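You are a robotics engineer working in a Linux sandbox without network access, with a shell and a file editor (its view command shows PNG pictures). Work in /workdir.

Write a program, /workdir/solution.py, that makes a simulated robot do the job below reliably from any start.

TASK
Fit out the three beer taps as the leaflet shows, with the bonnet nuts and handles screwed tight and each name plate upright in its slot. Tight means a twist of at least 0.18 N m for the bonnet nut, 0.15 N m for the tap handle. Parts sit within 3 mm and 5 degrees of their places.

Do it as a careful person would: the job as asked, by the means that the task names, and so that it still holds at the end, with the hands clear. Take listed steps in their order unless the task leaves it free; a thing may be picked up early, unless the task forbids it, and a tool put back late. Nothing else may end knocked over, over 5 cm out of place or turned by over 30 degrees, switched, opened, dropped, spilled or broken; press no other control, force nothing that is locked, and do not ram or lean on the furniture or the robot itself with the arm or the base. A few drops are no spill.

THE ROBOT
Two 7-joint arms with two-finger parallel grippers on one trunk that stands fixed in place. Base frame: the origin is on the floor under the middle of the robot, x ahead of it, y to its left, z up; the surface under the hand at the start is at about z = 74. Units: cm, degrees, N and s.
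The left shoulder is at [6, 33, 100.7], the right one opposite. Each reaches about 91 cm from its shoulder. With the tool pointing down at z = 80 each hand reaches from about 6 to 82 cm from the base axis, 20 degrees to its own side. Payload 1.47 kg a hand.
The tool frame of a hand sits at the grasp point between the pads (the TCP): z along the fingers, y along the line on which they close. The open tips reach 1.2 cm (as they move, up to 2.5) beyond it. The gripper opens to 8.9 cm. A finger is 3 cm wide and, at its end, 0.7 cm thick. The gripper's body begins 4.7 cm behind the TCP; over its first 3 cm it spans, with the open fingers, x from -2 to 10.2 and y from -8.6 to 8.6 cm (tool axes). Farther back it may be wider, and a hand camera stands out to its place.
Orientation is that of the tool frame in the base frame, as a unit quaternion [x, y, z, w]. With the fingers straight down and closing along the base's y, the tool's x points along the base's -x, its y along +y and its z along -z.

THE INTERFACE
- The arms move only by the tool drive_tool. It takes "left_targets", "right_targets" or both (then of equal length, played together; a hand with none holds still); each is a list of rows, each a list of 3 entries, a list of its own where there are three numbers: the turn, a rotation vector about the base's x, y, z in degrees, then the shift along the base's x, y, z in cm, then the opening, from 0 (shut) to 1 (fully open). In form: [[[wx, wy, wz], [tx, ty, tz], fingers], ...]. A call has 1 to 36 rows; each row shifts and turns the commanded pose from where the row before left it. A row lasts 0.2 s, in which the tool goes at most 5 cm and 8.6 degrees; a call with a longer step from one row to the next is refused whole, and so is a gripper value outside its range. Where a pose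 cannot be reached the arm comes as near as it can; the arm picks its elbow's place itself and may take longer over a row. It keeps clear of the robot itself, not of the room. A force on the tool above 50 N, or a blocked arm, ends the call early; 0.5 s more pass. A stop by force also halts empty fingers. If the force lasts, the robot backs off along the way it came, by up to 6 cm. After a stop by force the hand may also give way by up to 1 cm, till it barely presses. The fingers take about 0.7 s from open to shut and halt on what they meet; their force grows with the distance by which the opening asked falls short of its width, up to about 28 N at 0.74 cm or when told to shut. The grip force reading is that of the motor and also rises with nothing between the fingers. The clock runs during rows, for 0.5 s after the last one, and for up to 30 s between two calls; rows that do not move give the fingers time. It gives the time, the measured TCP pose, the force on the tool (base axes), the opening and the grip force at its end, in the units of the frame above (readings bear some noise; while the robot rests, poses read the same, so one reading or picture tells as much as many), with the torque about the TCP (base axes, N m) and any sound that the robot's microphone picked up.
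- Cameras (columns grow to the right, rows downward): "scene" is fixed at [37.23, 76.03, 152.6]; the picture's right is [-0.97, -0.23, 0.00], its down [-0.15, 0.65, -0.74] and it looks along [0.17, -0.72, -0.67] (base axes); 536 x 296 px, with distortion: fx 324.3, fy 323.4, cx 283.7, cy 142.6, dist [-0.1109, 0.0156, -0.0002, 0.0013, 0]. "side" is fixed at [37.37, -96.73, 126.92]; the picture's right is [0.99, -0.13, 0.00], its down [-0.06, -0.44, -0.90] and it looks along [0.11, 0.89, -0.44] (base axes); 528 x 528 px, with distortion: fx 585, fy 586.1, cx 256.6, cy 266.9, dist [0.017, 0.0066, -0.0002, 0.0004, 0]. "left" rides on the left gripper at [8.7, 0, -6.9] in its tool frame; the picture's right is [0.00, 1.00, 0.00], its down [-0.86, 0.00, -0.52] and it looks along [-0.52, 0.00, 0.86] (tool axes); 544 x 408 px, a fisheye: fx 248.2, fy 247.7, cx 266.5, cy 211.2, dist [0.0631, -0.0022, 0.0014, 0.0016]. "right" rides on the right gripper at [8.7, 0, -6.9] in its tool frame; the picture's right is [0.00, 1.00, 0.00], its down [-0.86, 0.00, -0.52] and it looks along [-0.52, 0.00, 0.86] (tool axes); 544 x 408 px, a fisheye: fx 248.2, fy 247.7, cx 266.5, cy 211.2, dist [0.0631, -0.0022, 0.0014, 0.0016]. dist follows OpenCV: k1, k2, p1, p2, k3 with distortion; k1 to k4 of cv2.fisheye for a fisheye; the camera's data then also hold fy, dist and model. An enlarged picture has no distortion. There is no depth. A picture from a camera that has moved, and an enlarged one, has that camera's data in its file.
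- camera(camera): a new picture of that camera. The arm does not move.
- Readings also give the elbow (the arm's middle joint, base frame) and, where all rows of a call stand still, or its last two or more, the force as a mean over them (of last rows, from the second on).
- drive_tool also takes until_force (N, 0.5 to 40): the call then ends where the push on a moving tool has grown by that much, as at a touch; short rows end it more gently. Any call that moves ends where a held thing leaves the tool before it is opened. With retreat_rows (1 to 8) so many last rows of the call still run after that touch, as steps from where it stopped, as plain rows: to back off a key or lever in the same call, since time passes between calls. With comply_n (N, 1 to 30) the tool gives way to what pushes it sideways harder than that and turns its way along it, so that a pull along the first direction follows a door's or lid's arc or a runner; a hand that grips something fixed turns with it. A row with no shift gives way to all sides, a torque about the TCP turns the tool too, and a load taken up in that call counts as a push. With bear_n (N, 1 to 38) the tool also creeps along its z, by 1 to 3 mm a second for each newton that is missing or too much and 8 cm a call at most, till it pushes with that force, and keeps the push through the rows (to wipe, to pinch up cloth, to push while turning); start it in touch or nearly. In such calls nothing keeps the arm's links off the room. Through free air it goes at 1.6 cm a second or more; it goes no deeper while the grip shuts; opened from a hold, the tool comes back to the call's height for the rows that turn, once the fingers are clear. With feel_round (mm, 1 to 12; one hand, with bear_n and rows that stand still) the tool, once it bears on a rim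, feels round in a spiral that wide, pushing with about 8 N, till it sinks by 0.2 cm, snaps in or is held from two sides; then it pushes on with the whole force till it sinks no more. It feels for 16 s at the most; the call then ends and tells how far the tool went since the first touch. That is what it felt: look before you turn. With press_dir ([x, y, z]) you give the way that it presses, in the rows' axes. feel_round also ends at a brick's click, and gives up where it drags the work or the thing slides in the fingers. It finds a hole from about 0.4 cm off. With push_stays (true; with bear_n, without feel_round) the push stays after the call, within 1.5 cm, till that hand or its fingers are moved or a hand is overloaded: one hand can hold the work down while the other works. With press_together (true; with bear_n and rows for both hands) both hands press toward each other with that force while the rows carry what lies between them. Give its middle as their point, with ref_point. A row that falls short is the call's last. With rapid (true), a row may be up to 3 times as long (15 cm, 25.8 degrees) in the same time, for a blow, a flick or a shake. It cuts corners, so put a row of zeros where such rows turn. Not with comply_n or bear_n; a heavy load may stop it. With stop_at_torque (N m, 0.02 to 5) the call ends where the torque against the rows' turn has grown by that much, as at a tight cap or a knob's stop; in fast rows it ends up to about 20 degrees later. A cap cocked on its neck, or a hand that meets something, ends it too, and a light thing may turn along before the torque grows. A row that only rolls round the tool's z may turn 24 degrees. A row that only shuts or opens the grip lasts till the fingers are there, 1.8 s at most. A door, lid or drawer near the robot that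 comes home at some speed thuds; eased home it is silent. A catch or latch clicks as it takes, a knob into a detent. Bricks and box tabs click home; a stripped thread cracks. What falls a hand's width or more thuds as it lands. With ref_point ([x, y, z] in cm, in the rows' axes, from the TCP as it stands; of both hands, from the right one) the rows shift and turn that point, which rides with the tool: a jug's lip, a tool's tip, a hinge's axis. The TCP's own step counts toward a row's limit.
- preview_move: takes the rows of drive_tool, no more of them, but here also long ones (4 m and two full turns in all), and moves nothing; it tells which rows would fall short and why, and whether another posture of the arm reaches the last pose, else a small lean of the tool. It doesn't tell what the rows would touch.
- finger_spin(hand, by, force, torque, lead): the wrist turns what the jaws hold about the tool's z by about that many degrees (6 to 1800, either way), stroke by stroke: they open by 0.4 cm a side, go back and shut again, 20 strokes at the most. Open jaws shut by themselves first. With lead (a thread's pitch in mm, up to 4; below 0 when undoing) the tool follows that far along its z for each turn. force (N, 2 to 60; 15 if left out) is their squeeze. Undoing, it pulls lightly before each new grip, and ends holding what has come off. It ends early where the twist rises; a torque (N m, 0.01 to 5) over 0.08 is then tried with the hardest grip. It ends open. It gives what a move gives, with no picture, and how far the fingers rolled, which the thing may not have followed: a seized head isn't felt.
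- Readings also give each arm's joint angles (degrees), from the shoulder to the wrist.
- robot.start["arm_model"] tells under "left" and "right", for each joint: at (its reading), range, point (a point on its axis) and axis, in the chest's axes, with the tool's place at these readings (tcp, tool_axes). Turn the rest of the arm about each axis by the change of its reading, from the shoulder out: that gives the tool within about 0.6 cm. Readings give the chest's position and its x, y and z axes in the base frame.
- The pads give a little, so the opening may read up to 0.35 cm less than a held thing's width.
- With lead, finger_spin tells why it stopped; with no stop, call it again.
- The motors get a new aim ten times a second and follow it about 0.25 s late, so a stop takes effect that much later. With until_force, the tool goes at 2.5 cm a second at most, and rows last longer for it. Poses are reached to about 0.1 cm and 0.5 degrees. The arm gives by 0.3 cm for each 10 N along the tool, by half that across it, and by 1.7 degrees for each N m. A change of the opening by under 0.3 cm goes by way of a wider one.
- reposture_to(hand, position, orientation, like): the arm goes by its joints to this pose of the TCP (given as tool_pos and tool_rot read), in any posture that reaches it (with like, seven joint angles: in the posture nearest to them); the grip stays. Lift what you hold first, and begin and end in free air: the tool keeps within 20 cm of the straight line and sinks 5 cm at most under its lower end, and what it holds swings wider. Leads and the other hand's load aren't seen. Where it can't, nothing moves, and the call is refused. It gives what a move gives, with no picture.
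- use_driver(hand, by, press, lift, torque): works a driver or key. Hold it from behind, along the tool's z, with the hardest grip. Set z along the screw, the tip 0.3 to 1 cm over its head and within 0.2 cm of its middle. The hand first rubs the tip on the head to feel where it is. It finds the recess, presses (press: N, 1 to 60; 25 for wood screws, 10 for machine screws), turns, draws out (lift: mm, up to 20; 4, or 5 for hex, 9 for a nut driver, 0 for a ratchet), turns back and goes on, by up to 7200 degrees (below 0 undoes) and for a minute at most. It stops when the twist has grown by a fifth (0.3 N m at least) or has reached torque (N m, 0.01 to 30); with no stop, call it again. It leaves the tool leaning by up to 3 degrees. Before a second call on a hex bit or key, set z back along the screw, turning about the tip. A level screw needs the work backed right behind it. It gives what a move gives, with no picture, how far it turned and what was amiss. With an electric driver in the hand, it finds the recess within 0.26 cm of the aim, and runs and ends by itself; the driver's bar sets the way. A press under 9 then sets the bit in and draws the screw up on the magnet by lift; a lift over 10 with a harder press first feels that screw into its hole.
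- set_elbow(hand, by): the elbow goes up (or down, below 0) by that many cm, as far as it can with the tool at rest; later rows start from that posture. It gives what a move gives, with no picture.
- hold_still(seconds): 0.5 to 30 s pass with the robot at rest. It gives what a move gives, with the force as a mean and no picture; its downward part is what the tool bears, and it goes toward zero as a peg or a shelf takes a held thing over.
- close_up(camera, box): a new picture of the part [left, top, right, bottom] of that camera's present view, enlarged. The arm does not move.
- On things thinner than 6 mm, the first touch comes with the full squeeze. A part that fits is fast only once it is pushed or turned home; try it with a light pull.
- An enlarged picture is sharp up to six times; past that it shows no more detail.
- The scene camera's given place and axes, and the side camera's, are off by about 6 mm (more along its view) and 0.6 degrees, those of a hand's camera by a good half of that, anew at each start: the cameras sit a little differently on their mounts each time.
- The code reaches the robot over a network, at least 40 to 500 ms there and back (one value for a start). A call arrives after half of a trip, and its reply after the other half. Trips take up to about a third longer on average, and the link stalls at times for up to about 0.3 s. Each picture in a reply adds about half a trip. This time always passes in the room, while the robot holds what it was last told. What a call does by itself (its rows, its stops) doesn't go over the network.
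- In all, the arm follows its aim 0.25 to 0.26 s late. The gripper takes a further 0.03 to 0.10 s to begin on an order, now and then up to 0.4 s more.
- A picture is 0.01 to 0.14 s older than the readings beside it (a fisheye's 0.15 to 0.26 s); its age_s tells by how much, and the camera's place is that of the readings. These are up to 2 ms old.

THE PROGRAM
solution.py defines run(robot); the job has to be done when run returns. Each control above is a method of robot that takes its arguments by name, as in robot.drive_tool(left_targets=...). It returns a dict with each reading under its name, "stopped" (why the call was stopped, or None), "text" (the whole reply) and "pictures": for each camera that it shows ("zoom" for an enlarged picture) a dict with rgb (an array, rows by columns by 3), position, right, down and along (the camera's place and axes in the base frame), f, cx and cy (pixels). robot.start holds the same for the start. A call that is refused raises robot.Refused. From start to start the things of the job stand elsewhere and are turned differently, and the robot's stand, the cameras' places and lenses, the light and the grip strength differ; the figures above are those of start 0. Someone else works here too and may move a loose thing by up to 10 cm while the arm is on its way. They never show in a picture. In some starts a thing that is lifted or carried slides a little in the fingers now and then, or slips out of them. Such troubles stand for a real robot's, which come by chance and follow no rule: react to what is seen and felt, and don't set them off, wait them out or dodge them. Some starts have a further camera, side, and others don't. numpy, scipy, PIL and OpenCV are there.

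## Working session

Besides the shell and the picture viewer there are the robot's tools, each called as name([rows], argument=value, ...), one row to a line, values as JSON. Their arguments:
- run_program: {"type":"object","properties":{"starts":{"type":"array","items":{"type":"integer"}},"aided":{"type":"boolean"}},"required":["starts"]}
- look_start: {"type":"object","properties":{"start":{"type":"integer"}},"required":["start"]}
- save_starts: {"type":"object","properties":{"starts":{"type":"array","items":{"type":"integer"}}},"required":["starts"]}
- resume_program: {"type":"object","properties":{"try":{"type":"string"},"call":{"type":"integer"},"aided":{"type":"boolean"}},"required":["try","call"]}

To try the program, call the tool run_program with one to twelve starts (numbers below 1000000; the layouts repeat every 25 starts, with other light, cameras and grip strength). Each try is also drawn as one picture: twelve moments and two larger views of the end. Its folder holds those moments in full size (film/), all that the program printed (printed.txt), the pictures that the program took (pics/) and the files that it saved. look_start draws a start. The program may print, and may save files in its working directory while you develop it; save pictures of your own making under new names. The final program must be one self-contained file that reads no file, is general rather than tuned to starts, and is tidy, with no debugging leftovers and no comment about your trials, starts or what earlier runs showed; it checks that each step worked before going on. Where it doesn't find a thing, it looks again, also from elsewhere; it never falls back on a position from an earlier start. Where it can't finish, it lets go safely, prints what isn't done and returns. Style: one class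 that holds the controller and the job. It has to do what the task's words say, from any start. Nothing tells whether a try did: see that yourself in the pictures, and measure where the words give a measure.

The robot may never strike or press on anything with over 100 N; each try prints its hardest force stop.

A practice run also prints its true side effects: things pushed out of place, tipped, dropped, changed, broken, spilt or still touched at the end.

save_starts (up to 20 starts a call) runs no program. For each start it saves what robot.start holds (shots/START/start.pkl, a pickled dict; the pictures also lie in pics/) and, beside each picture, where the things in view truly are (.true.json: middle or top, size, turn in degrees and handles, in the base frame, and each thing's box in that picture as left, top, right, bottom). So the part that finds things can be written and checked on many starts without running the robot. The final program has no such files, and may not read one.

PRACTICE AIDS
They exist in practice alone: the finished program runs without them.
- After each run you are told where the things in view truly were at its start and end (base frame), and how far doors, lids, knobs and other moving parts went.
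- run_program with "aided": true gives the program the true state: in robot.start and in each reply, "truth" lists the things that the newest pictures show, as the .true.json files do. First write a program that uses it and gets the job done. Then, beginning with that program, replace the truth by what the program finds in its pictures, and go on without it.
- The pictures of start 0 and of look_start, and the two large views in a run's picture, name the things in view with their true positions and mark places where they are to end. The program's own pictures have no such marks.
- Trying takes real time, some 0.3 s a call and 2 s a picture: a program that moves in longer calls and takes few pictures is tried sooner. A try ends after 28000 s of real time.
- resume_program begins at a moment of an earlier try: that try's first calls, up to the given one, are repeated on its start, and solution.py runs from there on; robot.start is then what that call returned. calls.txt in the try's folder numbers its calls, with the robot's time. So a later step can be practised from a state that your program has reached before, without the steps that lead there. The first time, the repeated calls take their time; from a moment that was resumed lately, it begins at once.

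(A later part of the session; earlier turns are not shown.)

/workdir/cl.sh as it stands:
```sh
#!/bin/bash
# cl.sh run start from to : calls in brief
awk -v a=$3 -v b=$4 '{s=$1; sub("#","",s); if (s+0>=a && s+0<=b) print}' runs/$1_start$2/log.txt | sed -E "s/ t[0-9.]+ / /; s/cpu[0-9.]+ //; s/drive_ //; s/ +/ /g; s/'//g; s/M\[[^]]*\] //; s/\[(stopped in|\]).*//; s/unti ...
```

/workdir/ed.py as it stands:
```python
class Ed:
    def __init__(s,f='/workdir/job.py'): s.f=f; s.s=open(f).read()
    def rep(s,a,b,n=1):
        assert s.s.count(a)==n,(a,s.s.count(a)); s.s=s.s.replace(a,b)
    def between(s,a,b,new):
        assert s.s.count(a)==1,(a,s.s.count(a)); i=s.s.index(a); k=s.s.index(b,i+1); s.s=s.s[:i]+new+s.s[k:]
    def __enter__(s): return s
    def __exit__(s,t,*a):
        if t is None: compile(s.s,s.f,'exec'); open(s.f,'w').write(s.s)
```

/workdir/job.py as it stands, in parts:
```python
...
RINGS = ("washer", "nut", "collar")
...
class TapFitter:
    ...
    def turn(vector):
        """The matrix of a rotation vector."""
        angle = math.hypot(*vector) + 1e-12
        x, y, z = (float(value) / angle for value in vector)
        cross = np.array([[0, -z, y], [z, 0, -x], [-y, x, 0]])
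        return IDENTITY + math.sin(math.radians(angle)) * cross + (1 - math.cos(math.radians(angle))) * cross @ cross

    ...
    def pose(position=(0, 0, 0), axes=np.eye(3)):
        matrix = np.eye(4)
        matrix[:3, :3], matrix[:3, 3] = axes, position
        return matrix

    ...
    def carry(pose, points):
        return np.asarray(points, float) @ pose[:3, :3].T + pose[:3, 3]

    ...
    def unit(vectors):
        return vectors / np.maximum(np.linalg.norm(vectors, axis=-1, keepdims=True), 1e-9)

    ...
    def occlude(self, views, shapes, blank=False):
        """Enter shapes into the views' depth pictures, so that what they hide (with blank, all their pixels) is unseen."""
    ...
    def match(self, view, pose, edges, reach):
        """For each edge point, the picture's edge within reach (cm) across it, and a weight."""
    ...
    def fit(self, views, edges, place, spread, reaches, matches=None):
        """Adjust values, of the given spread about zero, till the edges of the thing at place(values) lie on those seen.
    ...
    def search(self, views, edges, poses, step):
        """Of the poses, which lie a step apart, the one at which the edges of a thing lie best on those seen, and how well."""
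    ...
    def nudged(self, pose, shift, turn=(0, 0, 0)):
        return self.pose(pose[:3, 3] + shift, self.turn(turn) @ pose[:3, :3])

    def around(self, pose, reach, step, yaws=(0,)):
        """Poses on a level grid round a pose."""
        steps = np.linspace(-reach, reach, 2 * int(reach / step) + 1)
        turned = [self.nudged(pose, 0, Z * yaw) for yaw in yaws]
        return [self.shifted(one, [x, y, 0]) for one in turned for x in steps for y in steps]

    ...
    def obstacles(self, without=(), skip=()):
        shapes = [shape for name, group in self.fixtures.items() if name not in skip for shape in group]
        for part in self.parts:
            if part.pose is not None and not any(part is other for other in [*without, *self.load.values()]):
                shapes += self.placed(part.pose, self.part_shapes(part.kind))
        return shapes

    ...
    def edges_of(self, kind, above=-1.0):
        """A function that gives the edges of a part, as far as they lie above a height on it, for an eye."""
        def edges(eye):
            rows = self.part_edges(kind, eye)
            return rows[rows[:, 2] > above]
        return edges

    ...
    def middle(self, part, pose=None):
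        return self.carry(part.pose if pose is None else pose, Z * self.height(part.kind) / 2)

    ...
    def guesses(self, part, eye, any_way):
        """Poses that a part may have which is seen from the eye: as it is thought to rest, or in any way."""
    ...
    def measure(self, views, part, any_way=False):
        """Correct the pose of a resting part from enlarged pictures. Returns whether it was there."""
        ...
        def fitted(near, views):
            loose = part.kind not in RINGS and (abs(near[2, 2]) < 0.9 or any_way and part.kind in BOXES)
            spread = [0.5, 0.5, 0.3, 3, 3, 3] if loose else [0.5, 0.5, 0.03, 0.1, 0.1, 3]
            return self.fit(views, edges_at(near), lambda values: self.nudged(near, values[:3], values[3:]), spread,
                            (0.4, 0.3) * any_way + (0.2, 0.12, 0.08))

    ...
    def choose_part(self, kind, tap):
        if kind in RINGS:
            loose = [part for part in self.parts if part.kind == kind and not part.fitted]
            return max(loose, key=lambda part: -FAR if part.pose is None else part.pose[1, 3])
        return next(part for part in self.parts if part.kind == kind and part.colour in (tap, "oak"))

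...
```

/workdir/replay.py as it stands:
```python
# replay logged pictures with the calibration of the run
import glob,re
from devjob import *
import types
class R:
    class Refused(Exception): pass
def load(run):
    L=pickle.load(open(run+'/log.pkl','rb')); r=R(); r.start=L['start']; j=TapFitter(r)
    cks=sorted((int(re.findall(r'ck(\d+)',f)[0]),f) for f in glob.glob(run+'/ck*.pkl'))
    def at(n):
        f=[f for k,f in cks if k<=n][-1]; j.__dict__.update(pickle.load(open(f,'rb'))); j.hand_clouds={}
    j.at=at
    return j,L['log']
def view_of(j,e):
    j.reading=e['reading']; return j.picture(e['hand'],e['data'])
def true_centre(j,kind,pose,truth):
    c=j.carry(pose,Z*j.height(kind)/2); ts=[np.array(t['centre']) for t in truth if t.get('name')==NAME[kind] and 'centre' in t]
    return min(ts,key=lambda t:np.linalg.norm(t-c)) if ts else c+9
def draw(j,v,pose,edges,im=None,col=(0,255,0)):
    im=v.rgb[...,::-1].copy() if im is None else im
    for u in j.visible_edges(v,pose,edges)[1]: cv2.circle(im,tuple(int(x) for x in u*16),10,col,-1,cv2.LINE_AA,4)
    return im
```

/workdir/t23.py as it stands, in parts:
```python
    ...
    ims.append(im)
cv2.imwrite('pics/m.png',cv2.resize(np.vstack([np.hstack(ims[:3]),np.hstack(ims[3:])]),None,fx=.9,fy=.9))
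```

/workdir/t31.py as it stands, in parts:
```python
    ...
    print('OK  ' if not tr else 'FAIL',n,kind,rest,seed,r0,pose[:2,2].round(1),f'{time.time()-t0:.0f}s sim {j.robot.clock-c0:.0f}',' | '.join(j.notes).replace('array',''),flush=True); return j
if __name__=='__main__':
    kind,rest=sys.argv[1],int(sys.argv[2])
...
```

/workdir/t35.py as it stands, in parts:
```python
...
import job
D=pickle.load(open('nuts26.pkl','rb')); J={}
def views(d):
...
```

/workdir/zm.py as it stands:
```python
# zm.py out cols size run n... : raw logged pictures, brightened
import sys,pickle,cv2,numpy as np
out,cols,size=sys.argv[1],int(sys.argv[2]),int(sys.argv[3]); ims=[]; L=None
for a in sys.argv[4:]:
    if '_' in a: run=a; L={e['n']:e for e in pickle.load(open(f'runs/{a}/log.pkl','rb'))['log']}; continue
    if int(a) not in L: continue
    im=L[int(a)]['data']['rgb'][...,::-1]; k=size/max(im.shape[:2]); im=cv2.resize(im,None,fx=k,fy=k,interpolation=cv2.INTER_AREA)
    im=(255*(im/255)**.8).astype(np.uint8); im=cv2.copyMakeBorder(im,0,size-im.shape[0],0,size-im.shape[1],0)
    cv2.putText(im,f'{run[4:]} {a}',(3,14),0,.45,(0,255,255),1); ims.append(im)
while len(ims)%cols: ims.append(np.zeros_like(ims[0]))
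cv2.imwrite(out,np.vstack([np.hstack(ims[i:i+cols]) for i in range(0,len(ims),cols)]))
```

```bash
cd /workdir; cat > t36.py <<'EOF'
from replay import *
import job
D=pickle.load(open('nuts26.pkl','rb')); J={}
def views(d):
    if d['run'] not in J: J[d['run']]=load(d['run'])[0]
    j=J[d['run']]; j.at(d['n']); return j,[view_of(j,e) for e in d['es']]
if __name__=='__main__':
  ims=[]
  for d in D:
    if d['t'].get('tilt',0)!=180: continue
    j,vs=views(d); c=j.carry(d['pose'],Z); c[2]=75; e=j.edges_of('nut')
    res=[]
    for ax in (np.eye(3),j.turn(Y*180)):
        p0=j.pose(c-ax[:,2],ax)
        for v in vs:
            p,_=j.search([v],e,j.around(p0,.4,.05),.05); p,s=j.fit([v],e,lambda x:j.nudged(p,x),[.3,.3,.03],(.2,.12,.08)); res.append(round(s,2))
            if ax[2,2]<0: ims.append(cv2.resize(draw(j,v,p,e)[100:444,100:444],(300,300)))
    print(d['run'],d['n'],np.array(res),[round(np.degrees(np.arcsin(j.unit(v.eye-c)[2]))) for v in vs])
  cv2.imwrite('pics/m.png',np.vstack([np.hstack(ims[:4]),np.hstack(ims[4:8])]))
EOF
python t36.py
```

```text
runs/026_start10 613 [0.68 0.75 0.94 0.94] [73, 69]
runs/026_start12 312 [0.69 0.77 0.97 0.95] [72, 69]
runs/026_start24 398 [0.67 0.67 0.93 0.97] [54, 84]
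runs/026_start3 367 [0.67 0.78 0.96 0.86] [71, 68]
```

View /workdir/pics/m.png

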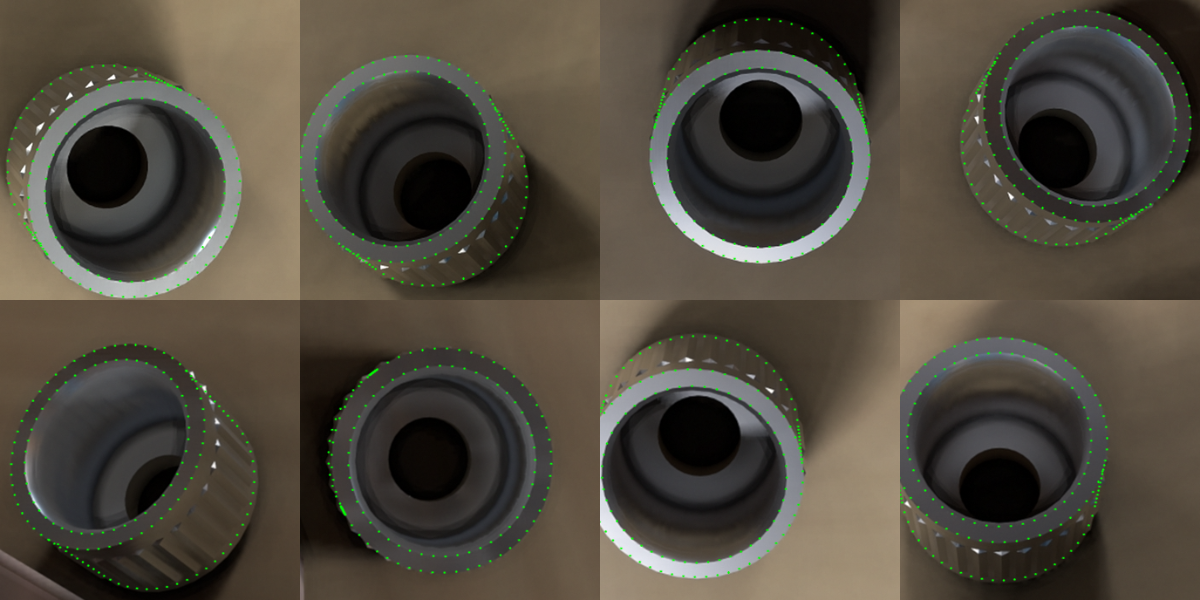

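```bash
cd /workdir; cat > t37.py <<'EOF'
from t36 import *
d=[d for d in D if d['n']==613][0]; j,vs=views(d)
p=SimpleNamespace(kind='nut',pose=d['old'],near=None)
G=j.guesses(p,vs[0].eye,True); e=j.edges_of('nut'); print(len(G))
for g in (G[0],G[-1]):
    q,sc=j.search(vs,e,j.around(g,.8,.1),.1); print(g[2,2].round(1),j.middle(p,g),j.middle(p,q),sc,d['t']['centre'])
    f,s=j.fit(vs,e,lambda x:j.nudged(q,x[:3],x[3:]),[.5,.5,.03,.1,.1,3],(.4,.3,.2,.12,.08)); print(j.middle(p,f),s)
    f,s=j.fit(vs,e,lambda x:j.nudged(q,x[:3],x[3:]),[.5,.5,.03,.1,.1,3],(.2,.12,.08)); print(j.middle(p,f),s)
EOF
python t37.py
```

```text
32
1.0 [ 52.67 -23.47  75.  ] [ 52.87 -23.07  75.  ] 9.219441890716553 [53.0, -23.1, 75.0]
[ 52.98 -23.1   75.01] 0.7558849559110754
[ 52.96 -23.09  75.03] 0.7724214441636029
-1.0 [ 52.67 -23.47  75.  ] [ 52.97 -23.07  75.  ] 11.557571411132812 [53.0, -23.1, 75.0]
[ 52.96 -23.09  75.01] 0.9505374792850378
[ 52.96 -23.09  75.01] 0.9505551424893466
```

```bash
cd /workdir; cat > t37.py <<'EOF'
from t36 import *
d=[d for d in D if d['n']==613][0]; j,vs=views(d)
p=j.choose_part('nut','green'); p.pose=d['old']; print(p.pose)
for v in vs: j.occlude([v],j.obstacles(without=[p],skip=('leaflet','boards'))); print((v.depth<900).mean())
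j.seen_at=lambda v,part,pose,e,share:print(share,pose[2,2])
print(j.measure(vs,p,True))
p.pose=d['old']
G=j.guesses(p,vs[0].eye,True); print(len(G),G[0],G[-1])
EOF
python t37.py; grep -n "def swing" -A4 job.py
```

```text
[[  1.     0.     0.    52.67]
 [  0.     1.     0.   -23.47]
 [  0.     0.     1.    74.  ]
 [  0.     0.     0.     1.  ]]
0.0
0.0
0.769080083510455 0.999999986916386
0.769080083510455 0.999999986916386
True
32 [[  1.     0.     0.    52.67]
 [  0.     1.     0.   -23.47]
 [  0.     0.     1.    74.  ]
 [  0.     0.     0.     1.  ]] [[ -1.     0.    -0.    52.67]
 [  0.     1.     0.   -23.47]
 [  0.     0.    -1.    76.  ]
 [  0.     0.     0.     1.  ]]
171:    def swing(self, start, end):
172-        """The least rotation vector that takes one direction to another."""
173-        axis = np.cross(start, end)
174-        return self.unit(axis) * np.degrees(np.arctan2(np.linalg.norm(axis), start @ end))
175-
```

```bash
cd /workdir; python - <<'EOF'
from ed import Ed
with Ed() as e:
    e.rep('''        def fitted(near, views):''','''        def fitted(near, views, wide=False):''')
    e.rep('''(0.4, 0.3) * any_way + (0.2, 0.12, 0.08))''','''(0.4, 0.3) * wide + (0.2, 0.12, 0.08))''')
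    e.rep('''results = [fitted(near, views) for near in nears]''','''results = [fitted(near, views, wide=any_way and part.kind not in RINGS) for near in nears]''')
EOF
cat > t37.py <<'EOF'
from t36 import *
for d in D:
    j,vs=views(d); p=min((p for p in j.parts if p.kind=='nut' and not p.fitted),key=lambda p:0 if p.pose is None else np.linalg.norm(j.middle(p)-d['t']['centre'])); p.pose=d['old']
    for v in vs: j.occlude([v],j.fixtures['taps'])
    S=[]; j.seen_at=lambda v,part,pose,e,share:S.append(share)
    j.measure(vs,p,True); up=p.pose[2,2]; want=np.cos(np.radians(d['t'].get('tilt',0)))
    print('' if abs(up-want)<.2 else 'WRONG',d['t'].get('tilt',0),round(S[0],2),end='; ')
EOF
time python t37.py
```

```text
 0 0.91;  0 0.95;  180 0.94;  180 0.96;  90 0.88;  0 0.93;  90 0.88;  90 0.86;  90 0.83;  90 0.79;  90 0.85;  90 0.85;  90 0.84;  90 0.74;  90 0.85;  90 0.89;  90 0.79;  0 0.88;  0 0.9;  0 0.97;  90 0.95;  90 0.87;  90 0.83;  90 0.77;  90 0.85;  90 0.76;  0 0.91;  0 0.9;  0 0.89;  180 0.94;  0 0.83;  0 0.89;  0 0.88;  180 0.91;  90 0.79;  0 0.85;  90 0.73; 
real	1m50.916s
user	1m49.970s
sys	0m1.032s
```

```bash
cd /workdir; cat > st.py <<'EOF'
import re,glob,sys,numpy as np,collections
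S=collections.defaultdict(list)
for f in sorted(glob.glob(f'runs/{sys.argv[1]}_*/log.txt')):
    L=[l for l in open(f) if not l.startswith('   #')]
    for a,l,b in zip(L,L[1:],L[2:]+['']):
        m=re.match(r'#(\d+) t\S+ seen (\w+) (held)? ([\d.]+) moved \[(.*?)\]',l)
        if not m: continue
        kind=m[2]; sh=float(m[4]); mv=np.array(m[5].split(),float)
        tag='held' if m[3] else 'seated' if ' put ' in a or ' spin ' in a or 'TESTED' in a else 'table'
        S[kind,tag].append((sh,f[14:-8]+'#'+m[1],round(float(np.linalg.norm(mv)),2)))
for k in sorted(S):
    if k[1]!='table':
        v=sorted(S[k]); print(k,len(v),'med',v[len(v)//2][0],'low',' '.join(f'{a}({b})' for a,b,c in v[:5]),'| maxmove',sorted(c for a,b,c in v)[-3:])
EOF
python st.py 026
```

```text
('collar', 'held') 20 med 0.97 low 0.85(10#818) 0.88(3#535) 0.89(3#551) 0.96(10#834) 0.96(12#535) | maxmove [0.12, 0.15, 0.2]
('collar', 'seated') 17 med 0.86 low 0.63(3#541) 0.74(10#824) 0.74(13#791) 0.74(7#435) 0.75(12#570) | maxmove [0.27, 0.28, 0.35]
('handle', 'held') 32 med 0.97 low 0.93(13#843) 0.93(7#71) 0.94(10#852) 0.95(10#185) 0.95(10#60) | maxmove [0.49, 0.52, 0.88]
('handle', 'seated') 34 med 0.95 low 0.85(24#467) 0.87(3#627) 0.89(12#587) 0.89(12#678) 0.89(13#881) | maxmove [0.21, 0.23, 0.24]
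('nut', 'held') 33 med 0.96 low 0.77(10#624) 0.79(10#630) 0.79(10#632) 0.79(10#639) 0.8(10#637) | maxmove [0.33, 0.33, 0.39]
('nut', 'seated') 39 med 0.94 low 0.4(10#704) 0.47(10#749) 0.47(16#397) 0.51(10#696) 0.87(12#523) | maxmove [0.28, 0.28, 0.3]
('plate', 'held') 23 med 0.99 low 0.93(10#430) 0.93(3#121) 0.96(13#110) 0.97(12#177) 0.97(12#205) | maxmove [0.14, 0.2, 0.23]
('plate', 'seated') 21 med 0.99 low 0.96(22#228) 0.97(16#165) 0.98(13#132) 0.98(24#129) 0.98(7#145) | maxmove [0.16, 0.18, 0.19]
('rail', 'held') 8 med 0.99 low 0.92(10#371) 0.94(24#52) 0.98(22#49) 0.99(16#82) 0.99(7#48) | maxmove [0.05, 0.06, 0.07]
('rail', 'seated') 8 med 0.99 low 0.91(24#57) 0.93(3#77) 0.95(10#377) 0.98(16#86) 0.99(12#94) | maxmove [0.12, 0.13, 0.14]
('washer', 'held') 29 med 0.93 low 0.81(7#160) 0.86(10#311) 0.86(10#461) 0.86(22#263) 0.86(7#155) | maxmove [0.29, 0.34, 0.36]
('washer', 'seated') 24 med 1.0 low 0.94(7#168) 0.95(13#212) 0.96(10#467) 0.96(16#244) 0.96(22#267) | maxmove [0.18, 0.2, 0.22]
```

```bash
cd /workdir; grep -vE '^   #' runs/026_start16/log.txt | awk '{s=$1; sub("#","",s); if (s+0>=355 && s+0<=419) print}' | grep -v "free nut" | sed -E 's/ t[0-9.]+ / /; s/ +/ /g' | cut -c1-120 | uniq | head -20; echo; grep -vE '^   #' runs/026_start3/log.txt | awk '{s=$1; sub("#","",s); if (s+0>=395 && s+0<=452) print}' | sed -E 's/ t[0-9.]+ / /; s/ +/ /g' | cut -c1-120; ./cl.sh 026 3 236 262 150 | sed -E 's/ j\[[^]]*\]//; s/ F\[[^]]*\]//' | grep -v "uf: 6"; python zm.py pics/m.png 4 300 026_start16 358 397 419 026_start24 107 110 395 398 026_start3 243
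```

```text
#355 DROP nut [-7.97 -0.04 17.18]
#355 SETBACK dropped
#359 seen nut 0.53 moved [ 0.05 -0.03 0.07] [ 0.67 0.54 -0. ] true [-0.09 10.01 -0.72]
#364 stroke 307 False
#368 stroke 607 False
#373 stroke 905 False
#377 stroke 1205 False
#382 stroke 1503 False
#386 stroke 1803 False
#391 stroke 2096 False
#395 spin the twist at the wrist rose to the torque asked for 1.0 2
#397 seen nut 0.47 moved [0.06 0.01 0.07] [-0.68 -0.51 -0. ] true [-0.08 9.95 -0.06]
#400 seen nut 0.36 moved [-0. -0.01 -0.4 ] [ 0.45 0.16 -0. ] true [-0.03 9.99 0.41]
#419 seen nut 0.96 moved [0.9 0.17 1.45] [ 120.06 14.24 -120.13] true [-0.05 0.03 -0.05]
#419 SETBACK there is no way to take the nut
#419 ===== fit_part nut blue
#419 SETBACK there is no way to take the nut
#419 ===== fit_part collar red

#399 seen nut held 0.97 moved [-0.07 0.05 0.1 ] [ 0.08 0.32 -0. ] true [ 0.1 -0.04 -0.01]
#402 put nut [ 0. 0.06 -0.03]
#405 seen nut 0.95 moved [-0.11 0.06 0.2 ] [-0.38 0.16 0. ] true [ 0.17 -0.05 -0.15]
#411 stroke 308 False
#416 stroke 607 False
#420 stroke 908 False
#424 stroke 1209 False
#429 stroke 1510 False
#433 stroke 1811 False
#437 stroke 2096 False
#441 spin None 360.0 4
#442 spin None 360.0 4
#443 spin None 360.0 5
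#445 seen nut 0.94 moved [ 0.05 -0.02 -0.15] [-0.2 0.07 -0. ] true [ 0.01 0.03 -0.17]
#445 SETBACK the nut does not get tight
#450 spin the twist at the wrist rose to the torque asked for 11.0 2
#452 seen nut 0.93 moved [-0.01 -0.02 0.28] [ 0.07 -0.15 0. ] true [ 0.08 0.04 -0.27]
#452 ===== fit_part nut blue
 #236 l rows13 rel[-14.36 1.63 9.94] z[ 0. -0. -1.] op3.82 
#237 seen nut 0.95 moved [-0.06 0.13 0.01] [-0. 0. -0.] true [ 0.17 0.04 -0.02]
 #243 l rows1 rel[-14.34 1.87 2.89] z[ 0. -0. -1.] op0.0 
 #244 l rows1 rel[-14.34 1.87 2.89] z[ 0. -0. -1.] op3.82 
 #245 l rows4 rel[-14.37 1.97 7.83] z[ 0. -0. -1.] op3.82 
 #246 l rows5 rel[-16.89 6.04 8.94] z[ 0.03 -0.34 -0.94] op3.82 
 #249 l rows7 rel[-21.87 3.63 6.14] z[ 0.64 -0.13 -0.76] op3.82 
#251 seen nut 0.05 moved [-0.27 0.04 1.3 ] [-92.33 50.83 92.34] true [ 6.77 0.95 -0.31]
#251 seen nut 0.05 moved [-0.27 0.04 1.3 ] [-92.33 50.83 92.34] true [ 6.77 0.95 -0.31]
 #252 l rows8 rel[-27.43 8.8 21.99] z[ 0.57 -0.06 -0.82] op3.82 
 #254 l rows6 rel[-27.36 -6.06 21.16] z[ 0.55 0.31 -0.78] op3.82 
 #256 l rows7 rel[-14.78 -4.14 26.72] z[ 0.29 0.15 -0.95] op3.82 
 #258 l rows6 rel[-14.99 10.51 26.75] z[ 0.3 -0.15 -0.94] op3.82 
 #260 l rows7 rel[-13.93 5.43 8.1 ] z[ 0.35 -0.28 -0.89] op3.82 
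```

View /workdir/pics/m.png

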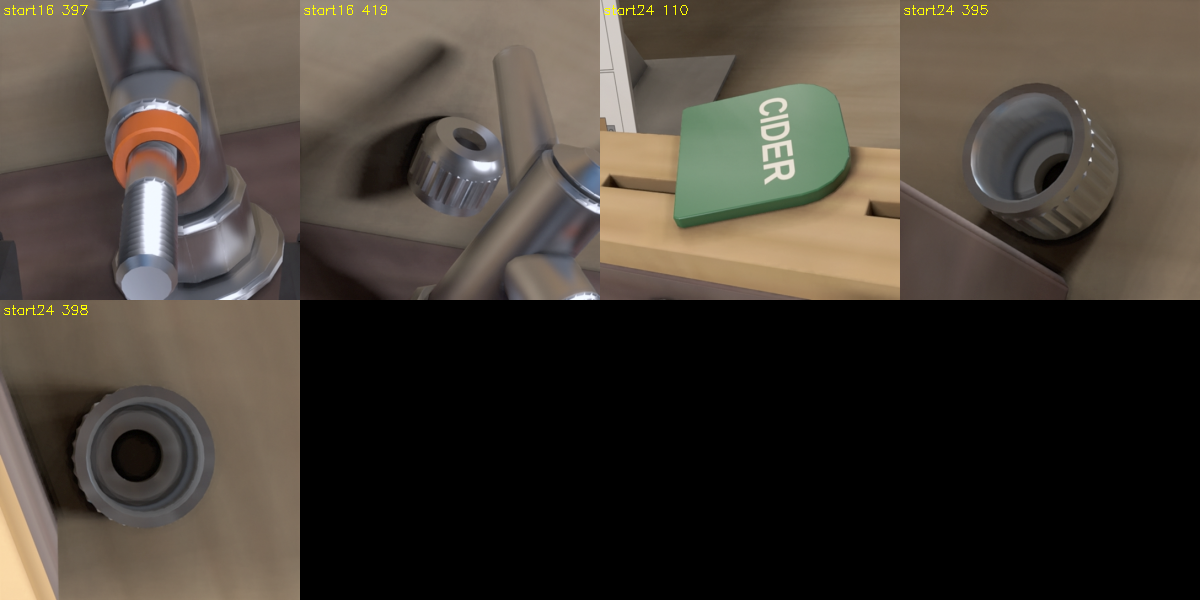

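```bash
cd /workdir; wc -l job.py; sed -n 1,420p job.py
```

```text
1934 job.py
"""Fit out three beer taps: rail, name plates, ball washers, bonnet nuts, collars and handles.

Lengths are in cm, angles in degrees, and poses are 4 x 4 matrices in the base frame.
"""
import contextlib
import itertools
import math
from collections import namedtuple
from types import SimpleNamespace

import cv2
import numpy as np
from scipy.ndimage import gaussian_filter1d
from scipy.spatial.transform import Rotation

HANDS = ("left", "right")
SIDE = {"left": 1, "right": -1}
X, Y, Z = IDENTITY = np.eye(3)
FULL_OPENING = 8.88
MOUNT = np.array([8.68, 0.0, -7.0])
LENS_AXES = np.array([[0.0, 1.0, 0.0], [-0.856, 0.0, -0.517], [-0.517, 0.0, 0.856]])
# The wrist lies behind the TCP and beside the tool's axis, needs so much room, and gets so far from the shoulder.
WRIST_BACK, WRIST_ASIDE, WRIST_ROOM, REACH = 24.7, 7.6, 7.0, 64.2

TABLE = 74.0
WORKSPACE = ((20, -65), (95, 80))
FAR = 999.0

# The block's frame has its origin on the table under its middle; the taps point along -x.
BLOCK = np.array([2.68, 16.9, 5.0])
DOWEL = np.array([0.0, 15.2, 11.2])
LEVER = np.array([-7.9, 0.0, 13.0])
CHANNEL = -6.5
TABLE_EDGE = -31.0
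TAPS = {"red": 10.0, "green": 0.0, "blue": -10.0}
PEG_BOARD = np.array([6.0, 8.0, 0.45])
PEG = np.array([3.7, 5.3, 3.0])
RACK = np.array([6.5, 9.0, 0.3])

RINGS = ("washer", "nut", "collar")
ORDER = ("rail", "plate", *RINGS, "handle")

# Half sizes of the flat parts, and radius and height along the profile of the turned ones.
BOXES = {"rail": np.array([2.7, 17.4, 0.8]), "plate": np.array([0.25, 3.0, 3.0])}
PROFILES = {
    "washer": np.array([(0.55, 0.4), (0.55, 0), (0.84, 0), (0.84, 0.77), (0.55, 0.77), (0.55, 0.4)]),
    "collar": np.array([(0.55, 0.5), (0.55, 0), (0.93, 0), (0.93, 1.08), (0.55, 1.08), (0.55, 0.5)]),
    "nut": np.array([(1.14, 1.0), (1.14, 0), (1.34, 0), (1.34, 1.6), (1.1, 2.0), (0.56, 2.0), (0.56, 1.0)]),
    "handle": np.array([(0.5, 0), (0.94, 0), (0.94, 1.6), (1.04, 2.4), (0.93, 3.3), (1.06, 5.0), (1.26, 6.8), (1.4, 7.8),
                        (1.39, 8.6), (1.18, 9.2), (0.8, 9.5), (0, 9.5)])}
PLATE_CORNER = 1.8
# The turns in which a part can rest: upright, lying, and those that only lead to upright by way of lying.
RESTS = {"rail": [0 * Z], "plate": [0 * Z, Y * 90, X * 90, X * 180], "washer": [0 * Z, Y * 90], "collar": [0 * Z, Y * 90],
         "nut": [0 * Z, Y * 90, Y * 180], "handle": [0 * Z, Y * 86.5]}

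# For each kind of part: its width between the pads, the height on it at which they hold and the least that they may
# reach, the radius of a close look, the point to watch while it is held, the share of its edges that a picture has to
# bear out, where its foot is put, and the push for that.
Kind = namedtuple("Kind", "width hold floor view watch sure seat push")
KINDS = {
    "rail": Kind(5.4, 0.8, 0.15, 12.0, Z * 1.6, 0.65, np.array([0, 0, 10.0]), 12),
    "plate": Kind(6.0, 3.8, 2.3, 5.0, Z * 2.5, 0.55, np.array([0, 0, 10.0]), 8),
    "washer": Kind(1.7, 0.45, 0.12, 2.5, Z * 0.4, 0.55, np.array([LEVER[0], 0, 8.8]), 8),
    "nut": Kind(2.7, 0.9, 0.3, 3.0, Z * 1.0, 0.5, np.array([LEVER[0], 0, 8.65]), 8),
    "collar": Kind(1.87, 0.6, 0.2, 2.5, Z * 0.5, 0.55, np.array([LEVER[0], 0, 9.95]), 8),
    "handle": Kind(2.8, 8.1, 5.0, 6.0, Z * 4.5, 0.68, np.array([LEVER[0], 0, 11.7]), 4)}

# For each thread: the TCP's height over the foot while turning, the pitch, the turns to the seat, and the twist asked.
Thread = namedtuple("Thread", "grip pitch turns tight")
THREADS = {"nut": Thread(2.9, 0.108, 6.1, 0.18), "handle": Thread(8.5, 0.155, 4.1, 0.15)}

# A way to get at a part: the hand, the tool's pose at the part, and what is to follow from there.
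Plan = namedtuple("Plan", "hand pose onward")

HOVER = 7.0
SLACK = 1.1
PARKING = np.array([34.0, 52.0, 106.0])

# Camera stations of the left hand (the right one's are mirrored): eye, target and the turn of the hand to prefer.
STATIONS = [((38, 42, 113), (42, 42, 74), 120), ((72, 42, 115), (70, 42, 74), 180),
            ((74, 13, 115), (70, 13, 74), 150), ((38, 11, 113), (44, 11, 74), 70)]
# The same in the block's frame.
BLOCK_STATIONS = [((-24, 6, 26), (-5, 3, 7), 60), ((2, 4, 36), (-2, 5, 10), 180), ((-10, 24, 30), (-3, 8, 10), -90)]
SEARCH_STATIONS = [((-24, 42, 36), (-18, 40, 0)), ((-24, 12, 36), (-16, 12, 0)), ((-6, 6, 36), (-6, 6, 0)),
                   ((8, 12, 38), (8, 12, 0)), ((6, 40, 38), (4, 40, 0))]

# Against the table top: hue, its spread, least and most strength, least and most brightness.
COLOURS = {
    "red": (5, 20, 0.22, 9, -9, 9), "green": (-163, 30, 0.16, 9, -9, 9), "blue": (115, 25, 0.33, 9, -9, 9),
    "orange": (-30, 20, 0.22, 9, -9, 9), "brass": (-72, 24, 0.24, 9, -9, 0), "oak": (-66, 22, 0.09, 0.3, -0.6, 9),
    "walnut": (72, 24, 0.07, 0.25, -0.9, 0.1), "steel": (120, 30, 0.09, 0.35, -0.75, 9),
    "paper": (120, 30, 0.08, 0.35, -0.4, 9), "black": (115, 55, 0.05, 0.4, -9, -0.6),
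    "pale": (0, 999, 0, 0.1, 0.2, 9), "table": (0, 999, 0, 0.06, -9, 9)}


class TapFitter:
    """The controller and the job."""

    class Setback(Exception):
        """A step did not work as planned."""

    def __init__(self, robot):
        self.robot = robot
        self.reading = robot.start
        self.mount_error = {hand: np.zeros(6) for hand in HANDS}
        self.opening = {hand: min(FULL_OPENING, self.reading[hand + "_opening"]) for hand in HANDS}
        self.lens = {hand: robot.start["pictures"][hand] for hand in HANDS}
        chest = self.pose(self.reading["chest position"], np.array(self.reading["chest axes"]).T)
        self.arm = {}
        for hand, model in robot.start["arm_model"].items():
            self.arm[hand] = SimpleNamespace(
                at=np.array(model["at"]), limits=np.array(model["range"]),
                points=self.carry(chest, np.array(model["point"])),
                axes=np.array(model["axis"]) @ chest[:3, :3].T,
                tool=chest @ self.pose(model["tcp"], np.array(model["tool_axes"]).T))
        self.table_colours = {hand: [] for hand in HANDS}
        self.hand_clouds = {}
        self.random = np.random.default_rng(0)
        self.block = None
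        self.load = {hand: None for hand in HANDS}
        self.table = self.box([50, 0, TABLE - 5], [80, 90, 5])
        self.slots = []
        self.fixtures = {}
        kinds = [(kind, colour) for kind in ("plate", "handle") for colour in TAPS] + [("rail", "oak")]
        kinds += [("washer", "orange"), ("nut", "steel"), ("collar", "black")] * 3
        self.parts = [SimpleNamespace(kind=kind, colour=colour, pose=None, inspected=False, not_at=[], failed=[],
                                      fitted=False, turned=0.0, near=None)
                      for kind, colour in kinds]

    # ------------------------------------------------------------------ geometry

    @staticmethod
    def turn(vector):
        """The matrix of a rotation vector."""
        angle = math.hypot(*vector) + 1e-12
        x, y, z = (float(value) / angle for value in vector)
        cross = np.array([[0, -z, y], [z, 0, -x], [-y, x, 0]])
        return IDENTITY + math.sin(math.radians(angle)) * cross + (1 - math.cos(math.radians(angle))) * cross @ cross

    @staticmethod
    def turn_of(matrix):
        """The rotation vector of a matrix."""
        return np.degrees(cv2.Rodrigues(np.ascontiguousarray(matrix[:3, :3]))[0].ravel())

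    @staticmethod
    def pose(position=(0, 0, 0), axes=np.eye(3)):
        matrix = np.eye(4)
        matrix[:3, :3], matrix[:3, 3] = axes, position
        return matrix

    @staticmethod
    def carry(pose, points):
        return np.asarray(points, float) @ pose[:3, :3].T + pose[:3, 3]

    @staticmethod
    def unit(vectors):
        return vectors / np.maximum(np.linalg.norm(vectors, axis=-1, keepdims=True), 1e-9)

    def shifted(self, pose, by):
        return self.pose(pose[:3, 3] + by, pose[:3, :3])

    def spun(self, pose, toward):
        """The pose turned about its own z till its x comes nearest to a direction."""
        x, y, _ = toward @ pose[:3, :3]
        return pose @ self.pose(axes=self.turn(Z * np.degrees(np.arctan2(y, x))))

    def downward(self, yaw, pitch=0.0, roll=0.0):
        """Tool axes with the fingers down; a positive pitch lowers the camera's side."""
        return self.turn(Z * yaw) @ self.turn(X * roll) @ self.turn(Y * (180 - pitch))

    def swing(self, start, end):
        """The least rotation vector that takes one direction to another."""
        axis = np.cross(start, end)
        return self.unit(axis) * np.degrees(np.arctan2(np.linalg.norm(axis), start @ end))

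    # ------------------------------------------------------------------ the arms

    def forward(self, hand, angles):
        """The tool's pose, and each joint's point and axis, at these joint angles."""
        arm = self.arm[hand]
        axes, points = np.empty((7, 3)), np.empty((7, 3))
        rotation, offset = np.eye(3), np.zeros(3)
        for i, change in enumerate(angles - arm.at):
            axes[i], points[i] = rotation @ arm.axes[i], rotation @ arm.points[i] + offset
            step = self.turn(axes[i] * change)
            rotation, offset = step @ rotation, step @ (offset - points[i]) + points[i]
        return self.pose(offset, rotation) @ arm.tool, points, axes

    def solve(self, hand, pose, angles, rounds=6, elbow_pull=0.0, reach=REACH):
        """Joint angles near the given ones for a pose, or None where the arm does not get there."""
        angles = np.array(angles, float)
        for _ in range(rounds):
            tool, points, axes = self.forward(hand, angles)
            error = np.r_[(pose[:3, 3] - tool[:3, 3]) / 20, np.radians(self.turn_of(pose @ np.linalg.inv(tool)))]
            if np.abs(error).max() < 0.004:
                return angles if np.linalg.norm(points[5] - points[1]) < reach else None
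            jacobian = np.vstack([np.cross(axes, tool[:3, 3] - points).T / 20, axes.T])
            inverse = jacobian.T @ np.linalg.inv(jacobian @ jacobian.T + 0.002 * np.eye(6))
            upright = np.zeros(7)
            upright[2] = -elbow_pull * np.radians(angles[2])
            step = np.degrees(inverse @ (error - jacobian @ upright) + upright)
            angles += step * min(1.0, 25 / np.abs(step).max())
        return None

    def within_limits(self, hand, angles, margin=6.0):
        limits = self.arm[hand].limits
        return angles is not None and bool(np.all((angles > limits[:, 0] + margin) & (angles < limits[:, 1] - margin)))

    def posture(self, hand, pose, margin=10.0):
        """Joint angles for a pose with the elbow up, or None where it is out of reach."""
        arm = self.arm[hand]
        out = pose[:3, 3] - WRIST_BACK * pose[:3, 2] - arm.points[1]
        if not 24 < np.linalg.norm(out) < REACH + WRIST_ASIDE:
            return None
        angles = np.array([np.degrees(np.arctan2(out[1], out[0])) * arm.axes[0, 2], 0, 0, 95, 0, 70, 0])
        tool, _, axes = self.forward(hand, angles)
        swung = self.turn(self.swing(tool[:3, 2], pose[:3, 2])) @ tool[:3, :3]
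        angles[6] = self.turn_of(swung.T @ pose[:3, :3])[2] * np.sign(axes[6] @ tool[:3, 2])
        angles = self.solve(hand, pose, angles, rounds=14, elbow_pull=0.1)
        if angles is not None:
            angles[6] = (angles[6] + 180) % 360 - 180
        return angles if self.within_limits(hand, angles, margin) else None

    def line(self, start, end, extra_twist=0, step=4.5, turn=8.0):
        """Poses along a straight move, one for each row; extra_twist takes the wrist the other way round."""
        swing = self.swing(start[:3, 2], end[:3, 2])
        twist = self.turn_of((self.turn(swing) @ start[:3, :3]).T @ end[:3, :3])[2]
        twist -= 360 * extra_twist * np.sign(twist)
        shift = end[:3, 3] - start[:3, 3]
        rows = int(max(1, np.ceil(np.linalg.norm(shift) / step), np.ceil(np.hypot(np.linalg.norm(swing), twist) / turn)))
        return [self.pose(start[:3, 3] + t * shift, self.turn(t * swing) @ start[:3, :3] @ self.turn(Z * t * twist))
                for t in np.arange(1, rows + 1) / rows]

    def can_follow(self, hand, poses, shapes):
        """Whether the arm can follow a path from where it stands, with its wrist clear of the shapes."""
        angles = self.joints(hand)
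        points = self.forward(hand, angles)[1]
        wrists = [points[5]]
        for pose in poses:
            angles = self.solve(hand, pose, angles, reach=max(REACH, np.linalg.norm(points[5] - points[1]) + 0.1))
            if not self.within_limits(hand, angles, margin=1.0):
                return False
            wrists.append(self.forward(hand, angles)[1][5])
        gaps = self.distances(np.array(wrists), shapes, WRIST_ROOM)
        return gaps.min() > gaps[0] - 0.5

    # ------------------------------------------------------------------ moving

    def tool(self, hand):
        return self.pose(self.reading[hand + "_tool_pos"], Rotation.from_quat(self.reading[hand + "_tool_rot"]).as_matrix())

    def joints(self, hand):
        return np.array(self.reading[hand + "_joint angles"], float)

    def call(self, name, **arguments):
        try:
            reply = getattr(self.robot, name)(**arguments)
        except self.robot.Refused as refusal:
            raise self.Setback("%s was refused: %s" % (name, refusal)) from refusal
        if "left_tool_pos" in reply:
            self.reading = reply
        return reply

    def follow(self, hand, poses, opening=None, **options):
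        """Drive from where the tool stands through the poses, one row each. Returns why the arm stopped, or None."""
        if opening is not None:
            self.opening[hand] = opening
        fingers = float(self.opening[hand] / FULL_OPENING)
        rows = [[self.turn_of(pose[:3, :3] @ last[:3, :3].T).tolist(), (pose[:3, 3] - last[:3, 3]).tolist(), fingers]
                for last, pose in zip([self.tool(hand), *poses], poses)]
        for first in range(0, len(rows), 36):
            stopped = self.call("drive_tool", **{hand + "_targets": rows[first:first + 36]}, **options)["stopped"]
            if stopped:
                return stopped
        return None

    def grip(self, hand, opening):
        self.follow(hand, [self.tool(hand)], opening)

    def creep(self, hand, goal, force=6, step=0.5):
        """A slow straight move that ends at a touch. Returns whether it met something."""
        return bool(self.follow(hand, self.line(self.tool(hand), goal, step=step, turn=3), until_force=force))

    def settle(self, hand, goal, tolerance=0.12):
        """Take out what is left of the way to a pose; the joints stick and slip, so each step stays short of it."""
        for _ in range(3):
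            tool = self.tool(hand)
            shift, turn = goal[:3, 3] - tool[:3, 3], self.turn_of(goal @ np.linalg.inv(tool))
            distance = np.linalg.norm(shift)
            if distance < tolerance and np.linalg.norm(turn) < 0.7:
                return
            if self.creep(hand, self.nudged(tool, shift - self.unit(shift) * min(0.3 * distance, 0.08), turn)):
                return

    def roll(self, hand, degrees, step=23.0, **options):
        """Turn the tool about its own z. Returns how far it went and whether it was stopped."""
        start, rows = self.tool(hand), max(1, int(np.ceil(abs(degrees) / step)))
        poses = [start @ self.pose(axes=self.turn(Z * degrees * (row + 1) / rows)) for row in range(rows)]
        stopped = self.follow(hand, poses, **options)
        went = self.turn_of(np.linalg.inv(start) @ self.tool(hand))[2]
        return (went - degrees / 2 + 180) % 360 - 180 + degrees / 2, bool(stopped)

    # ------------------------------------------------------------------ cameras

    def picture(self, hand, data):
        """A picture with its camera tied to the tool's reading."""
        view = SimpleNamespace(
            hand=hand, rgb=data.get("rgb"), given_axes=np.array([data["right"], data["down"], data["along"]], float),
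            focal=np.array([data["f"], data.get("fy", data["f"])]), centre=np.array([data["cx"], data["cy"]]),
            fisheye=data["dist"] if data.get("model") == "fisheye" else None,
            tool=self.tool(hand), opening=self.reading[hand + "_opening"], contrasts=None)
        self.mounted(view)
        view.depth = self.hand_mask(view) * np.float32(FAR)
        return view

    def mounted(self, view):
        """Set a view's place and axes from the calibration of its camera."""
        error = self.mount_error[view.hand]
        view.eye = self.carry(view.tool, MOUNT + error[:3])
        view.axes = view.given_axes @ self.turn(view.tool[:3, :3] @ error[3:]).T
        return view

    def snapshot(self, hand):
        return self.picture(hand, self.call("camera", camera=hand)["pictures"][hand])

    def close_up(self, hand, point, radius):
        """An enlarged picture of the given radius round a point."""
        right, down, along = LENS_AXES @ self.tool(hand)[:3, :3].T
        view = self.picture(hand, dict(self.lens[hand], right=right, down=down, along=along))
        size = np.array(view.rgb.shape[1::-1])
        half = int(np.clip(view.focal[0] * radius / np.linalg.norm(point - view.eye), 45, size.min() // 2))
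        middle = np.clip(self.project(view, point), half, size - half).astype(int)
        box = [*(middle - half).tolist(), *(middle + half).tolist()]
        return self.picture(hand, self.call("close_up", camera=hand, box=box)["pictures"]["zoom"])

    @staticmethod
    def project(view, points):
        local = (np.asarray(points, float) - view.eye) @ view.axes.T
        if view.fisheye is None:
            scale = 1 / np.maximum(local[..., 2], 1e-3)
        else:
            radius = np.maximum(np.hypot(local[..., 0], local[..., 1]), 1e-9)
            angle = np.minimum(np.arctan2(radius, local[..., 2]), 1.6)
            scale = angle * np.polyval([*view.fisheye[::-1], 1], angle ** 2) / radius
        return local[..., :2] * scale[..., None] * view.focal + view.centre

    def viewpoints(self, eye, target):
        """Tool poses that put the camera at eye, with the target in the part of the picture that no finger hides."""
        sight = self.turn(Y * 10) @ LENS_AXES[2]
        wanted = self.unit(np.asarray(target, float) - eye)
        base = self.turn(self.swing(sight, wanted))
        poses = [self.turn(wanted * roll) @ base for roll in range(0, 360, 20)]
        return [self.pose(eye - axes @ MOUNT, axes) for axes in poses]

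    # ------------------------------------------------------------------ shapes

    def box(self, centre, half, axes=np.eye(3)):
        return SimpleNamespace(pose=self.pose(centre, axes), half=np.array(half, float), round=False)

    def rod(self, start, end, radius):
        start, end = np.array(start, float), np.array(end, float)
        length = np.linalg.norm(end - start)
        along = (end - start) / length
        axes = self.turn(self.swing(Z, along * np.copysign(1, along[2])))
        return SimpleNamespace(pose=self.pose((start + end) / 2, axes), half=np.array([radius, radius, length / 2]),
                               round=True)

    def placed(self, pose, shapes):
        return [SimpleNamespace(pose=pose @ shape.pose, half=shape.half, round=shape.round) for shape in shapes]

    def skin(self, shape, spacing):
        """Points on the surface of a shape."""
        steps = [np.linspace(-1, 1, int(np.ceil(2 * half / spacing)) + 1) for half in shape.half]
        grid = np.stack(np.meshgrid(*steps), -1).reshape(-1, 3)
        grid = grid[np.abs(grid).max(1) > 0.999]
        if shape.round:
            grid[:, :2] = self.unit(grid[:, :2]) * np.abs(grid[:, :2]).max(1, keepdims=True)
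        return self.carry(shape.pose, grid * shape.half)

    @staticmethod
    def tip(opening):
        """How far the fingertips reach beyond the TCP."""
        return np.sqrt(5.5 ** 2 - (opening / 2 - 0.9) ** 2) - 2.95

    def hand_shapes(self, opening):
        """The gripper as boxes in its tool frame; the two pads come first."""
        tip, gap = self.tip(opening), opening / 2
        outer = np.array([gap + 2.6, tip - 6.14])
        base = np.array([3.5, -9.09])
        along = self.unit(outer - base)
        elbow = base + 4.5 * along + 2.0 * np.array([along[1], -along[0]])
        shapes = [self.box([0, side * (gap + 0.35), tip - 2.1], [1.55, 0.35, 2.1]) for side in (1, -1)]
        for side in (1, -1):
            shapes.append(self.box([0, side * (gap + 1.0), tip - 2.5], [0.85, 0.3, 1.6]))
            for start, end, width in ((np.array([gap + 1.15, tip - 4.5]), outer, 1.3), (outer, elbow, 0.65),
                                      (elbow, base, 0.65)):
                middle, span = (start + end) / 2, end - start
                shapes.append(self.box([0, side * middle[0], middle[1]], [width, 0.6, np.linalg.norm(span) / 2 + 0.45],
                                       self.turn(X * -side * np.degrees(np.arctan2(*span)))))
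        return shapes + [
            self.box([0, 0, -6.3], [2.6, 5.2, 1.7]), self.box([0, 0, -9.75], [3.2, 5.1, 1.75]),
            self.box([0, 0, -13.25], [3.75, 4.7, 1.75]), self.box([-4.5, 0, -10.2], [1.4, 2.5, 2.0]),
            self.box([6.05, 0, -10.8], [2.9, 0.55, 0.55], self.turn(Y * -33)),
            self.box([9.3, 0, -8.3], [1.25, 1.25, 1.25], self.turn(Y * -31)),
            self.rod([0, 0, -15], [0, 0, -29], 4.6)]

    def hand_mask(self, view):
        """The pixels of a view that show the scene and not the hand itself."""
        mask = np.ones(view.rgb.shape[:2], np.uint8)
        for shape in self.hand_shapes(view.opening)[:11]:
            pixels = self.project(view, self.carry(view.tool, self.skin(shape, 1.0)))
            cv2.fillConvexPoly(mask, cv2.convexHull(np.clip(pixels, -5000, 5000).astype(np.int32)), 0)
        if view.fisheye is not None:
            columns, rows = np.meshgrid(*map(np.arange, mask.shape[::-1]))
            mask[np.hypot(columns - view.centre[0], rows - view.centre[1]) > 1.12 * view.focal[0]] = 0
        grow = 2 * int(view.focal[0] * 0.035) + 1
        return cv2.erode(mask, np.ones((grow, grow), np.uint8))

    # ------------------------------------------------------------------ maps of the table
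```

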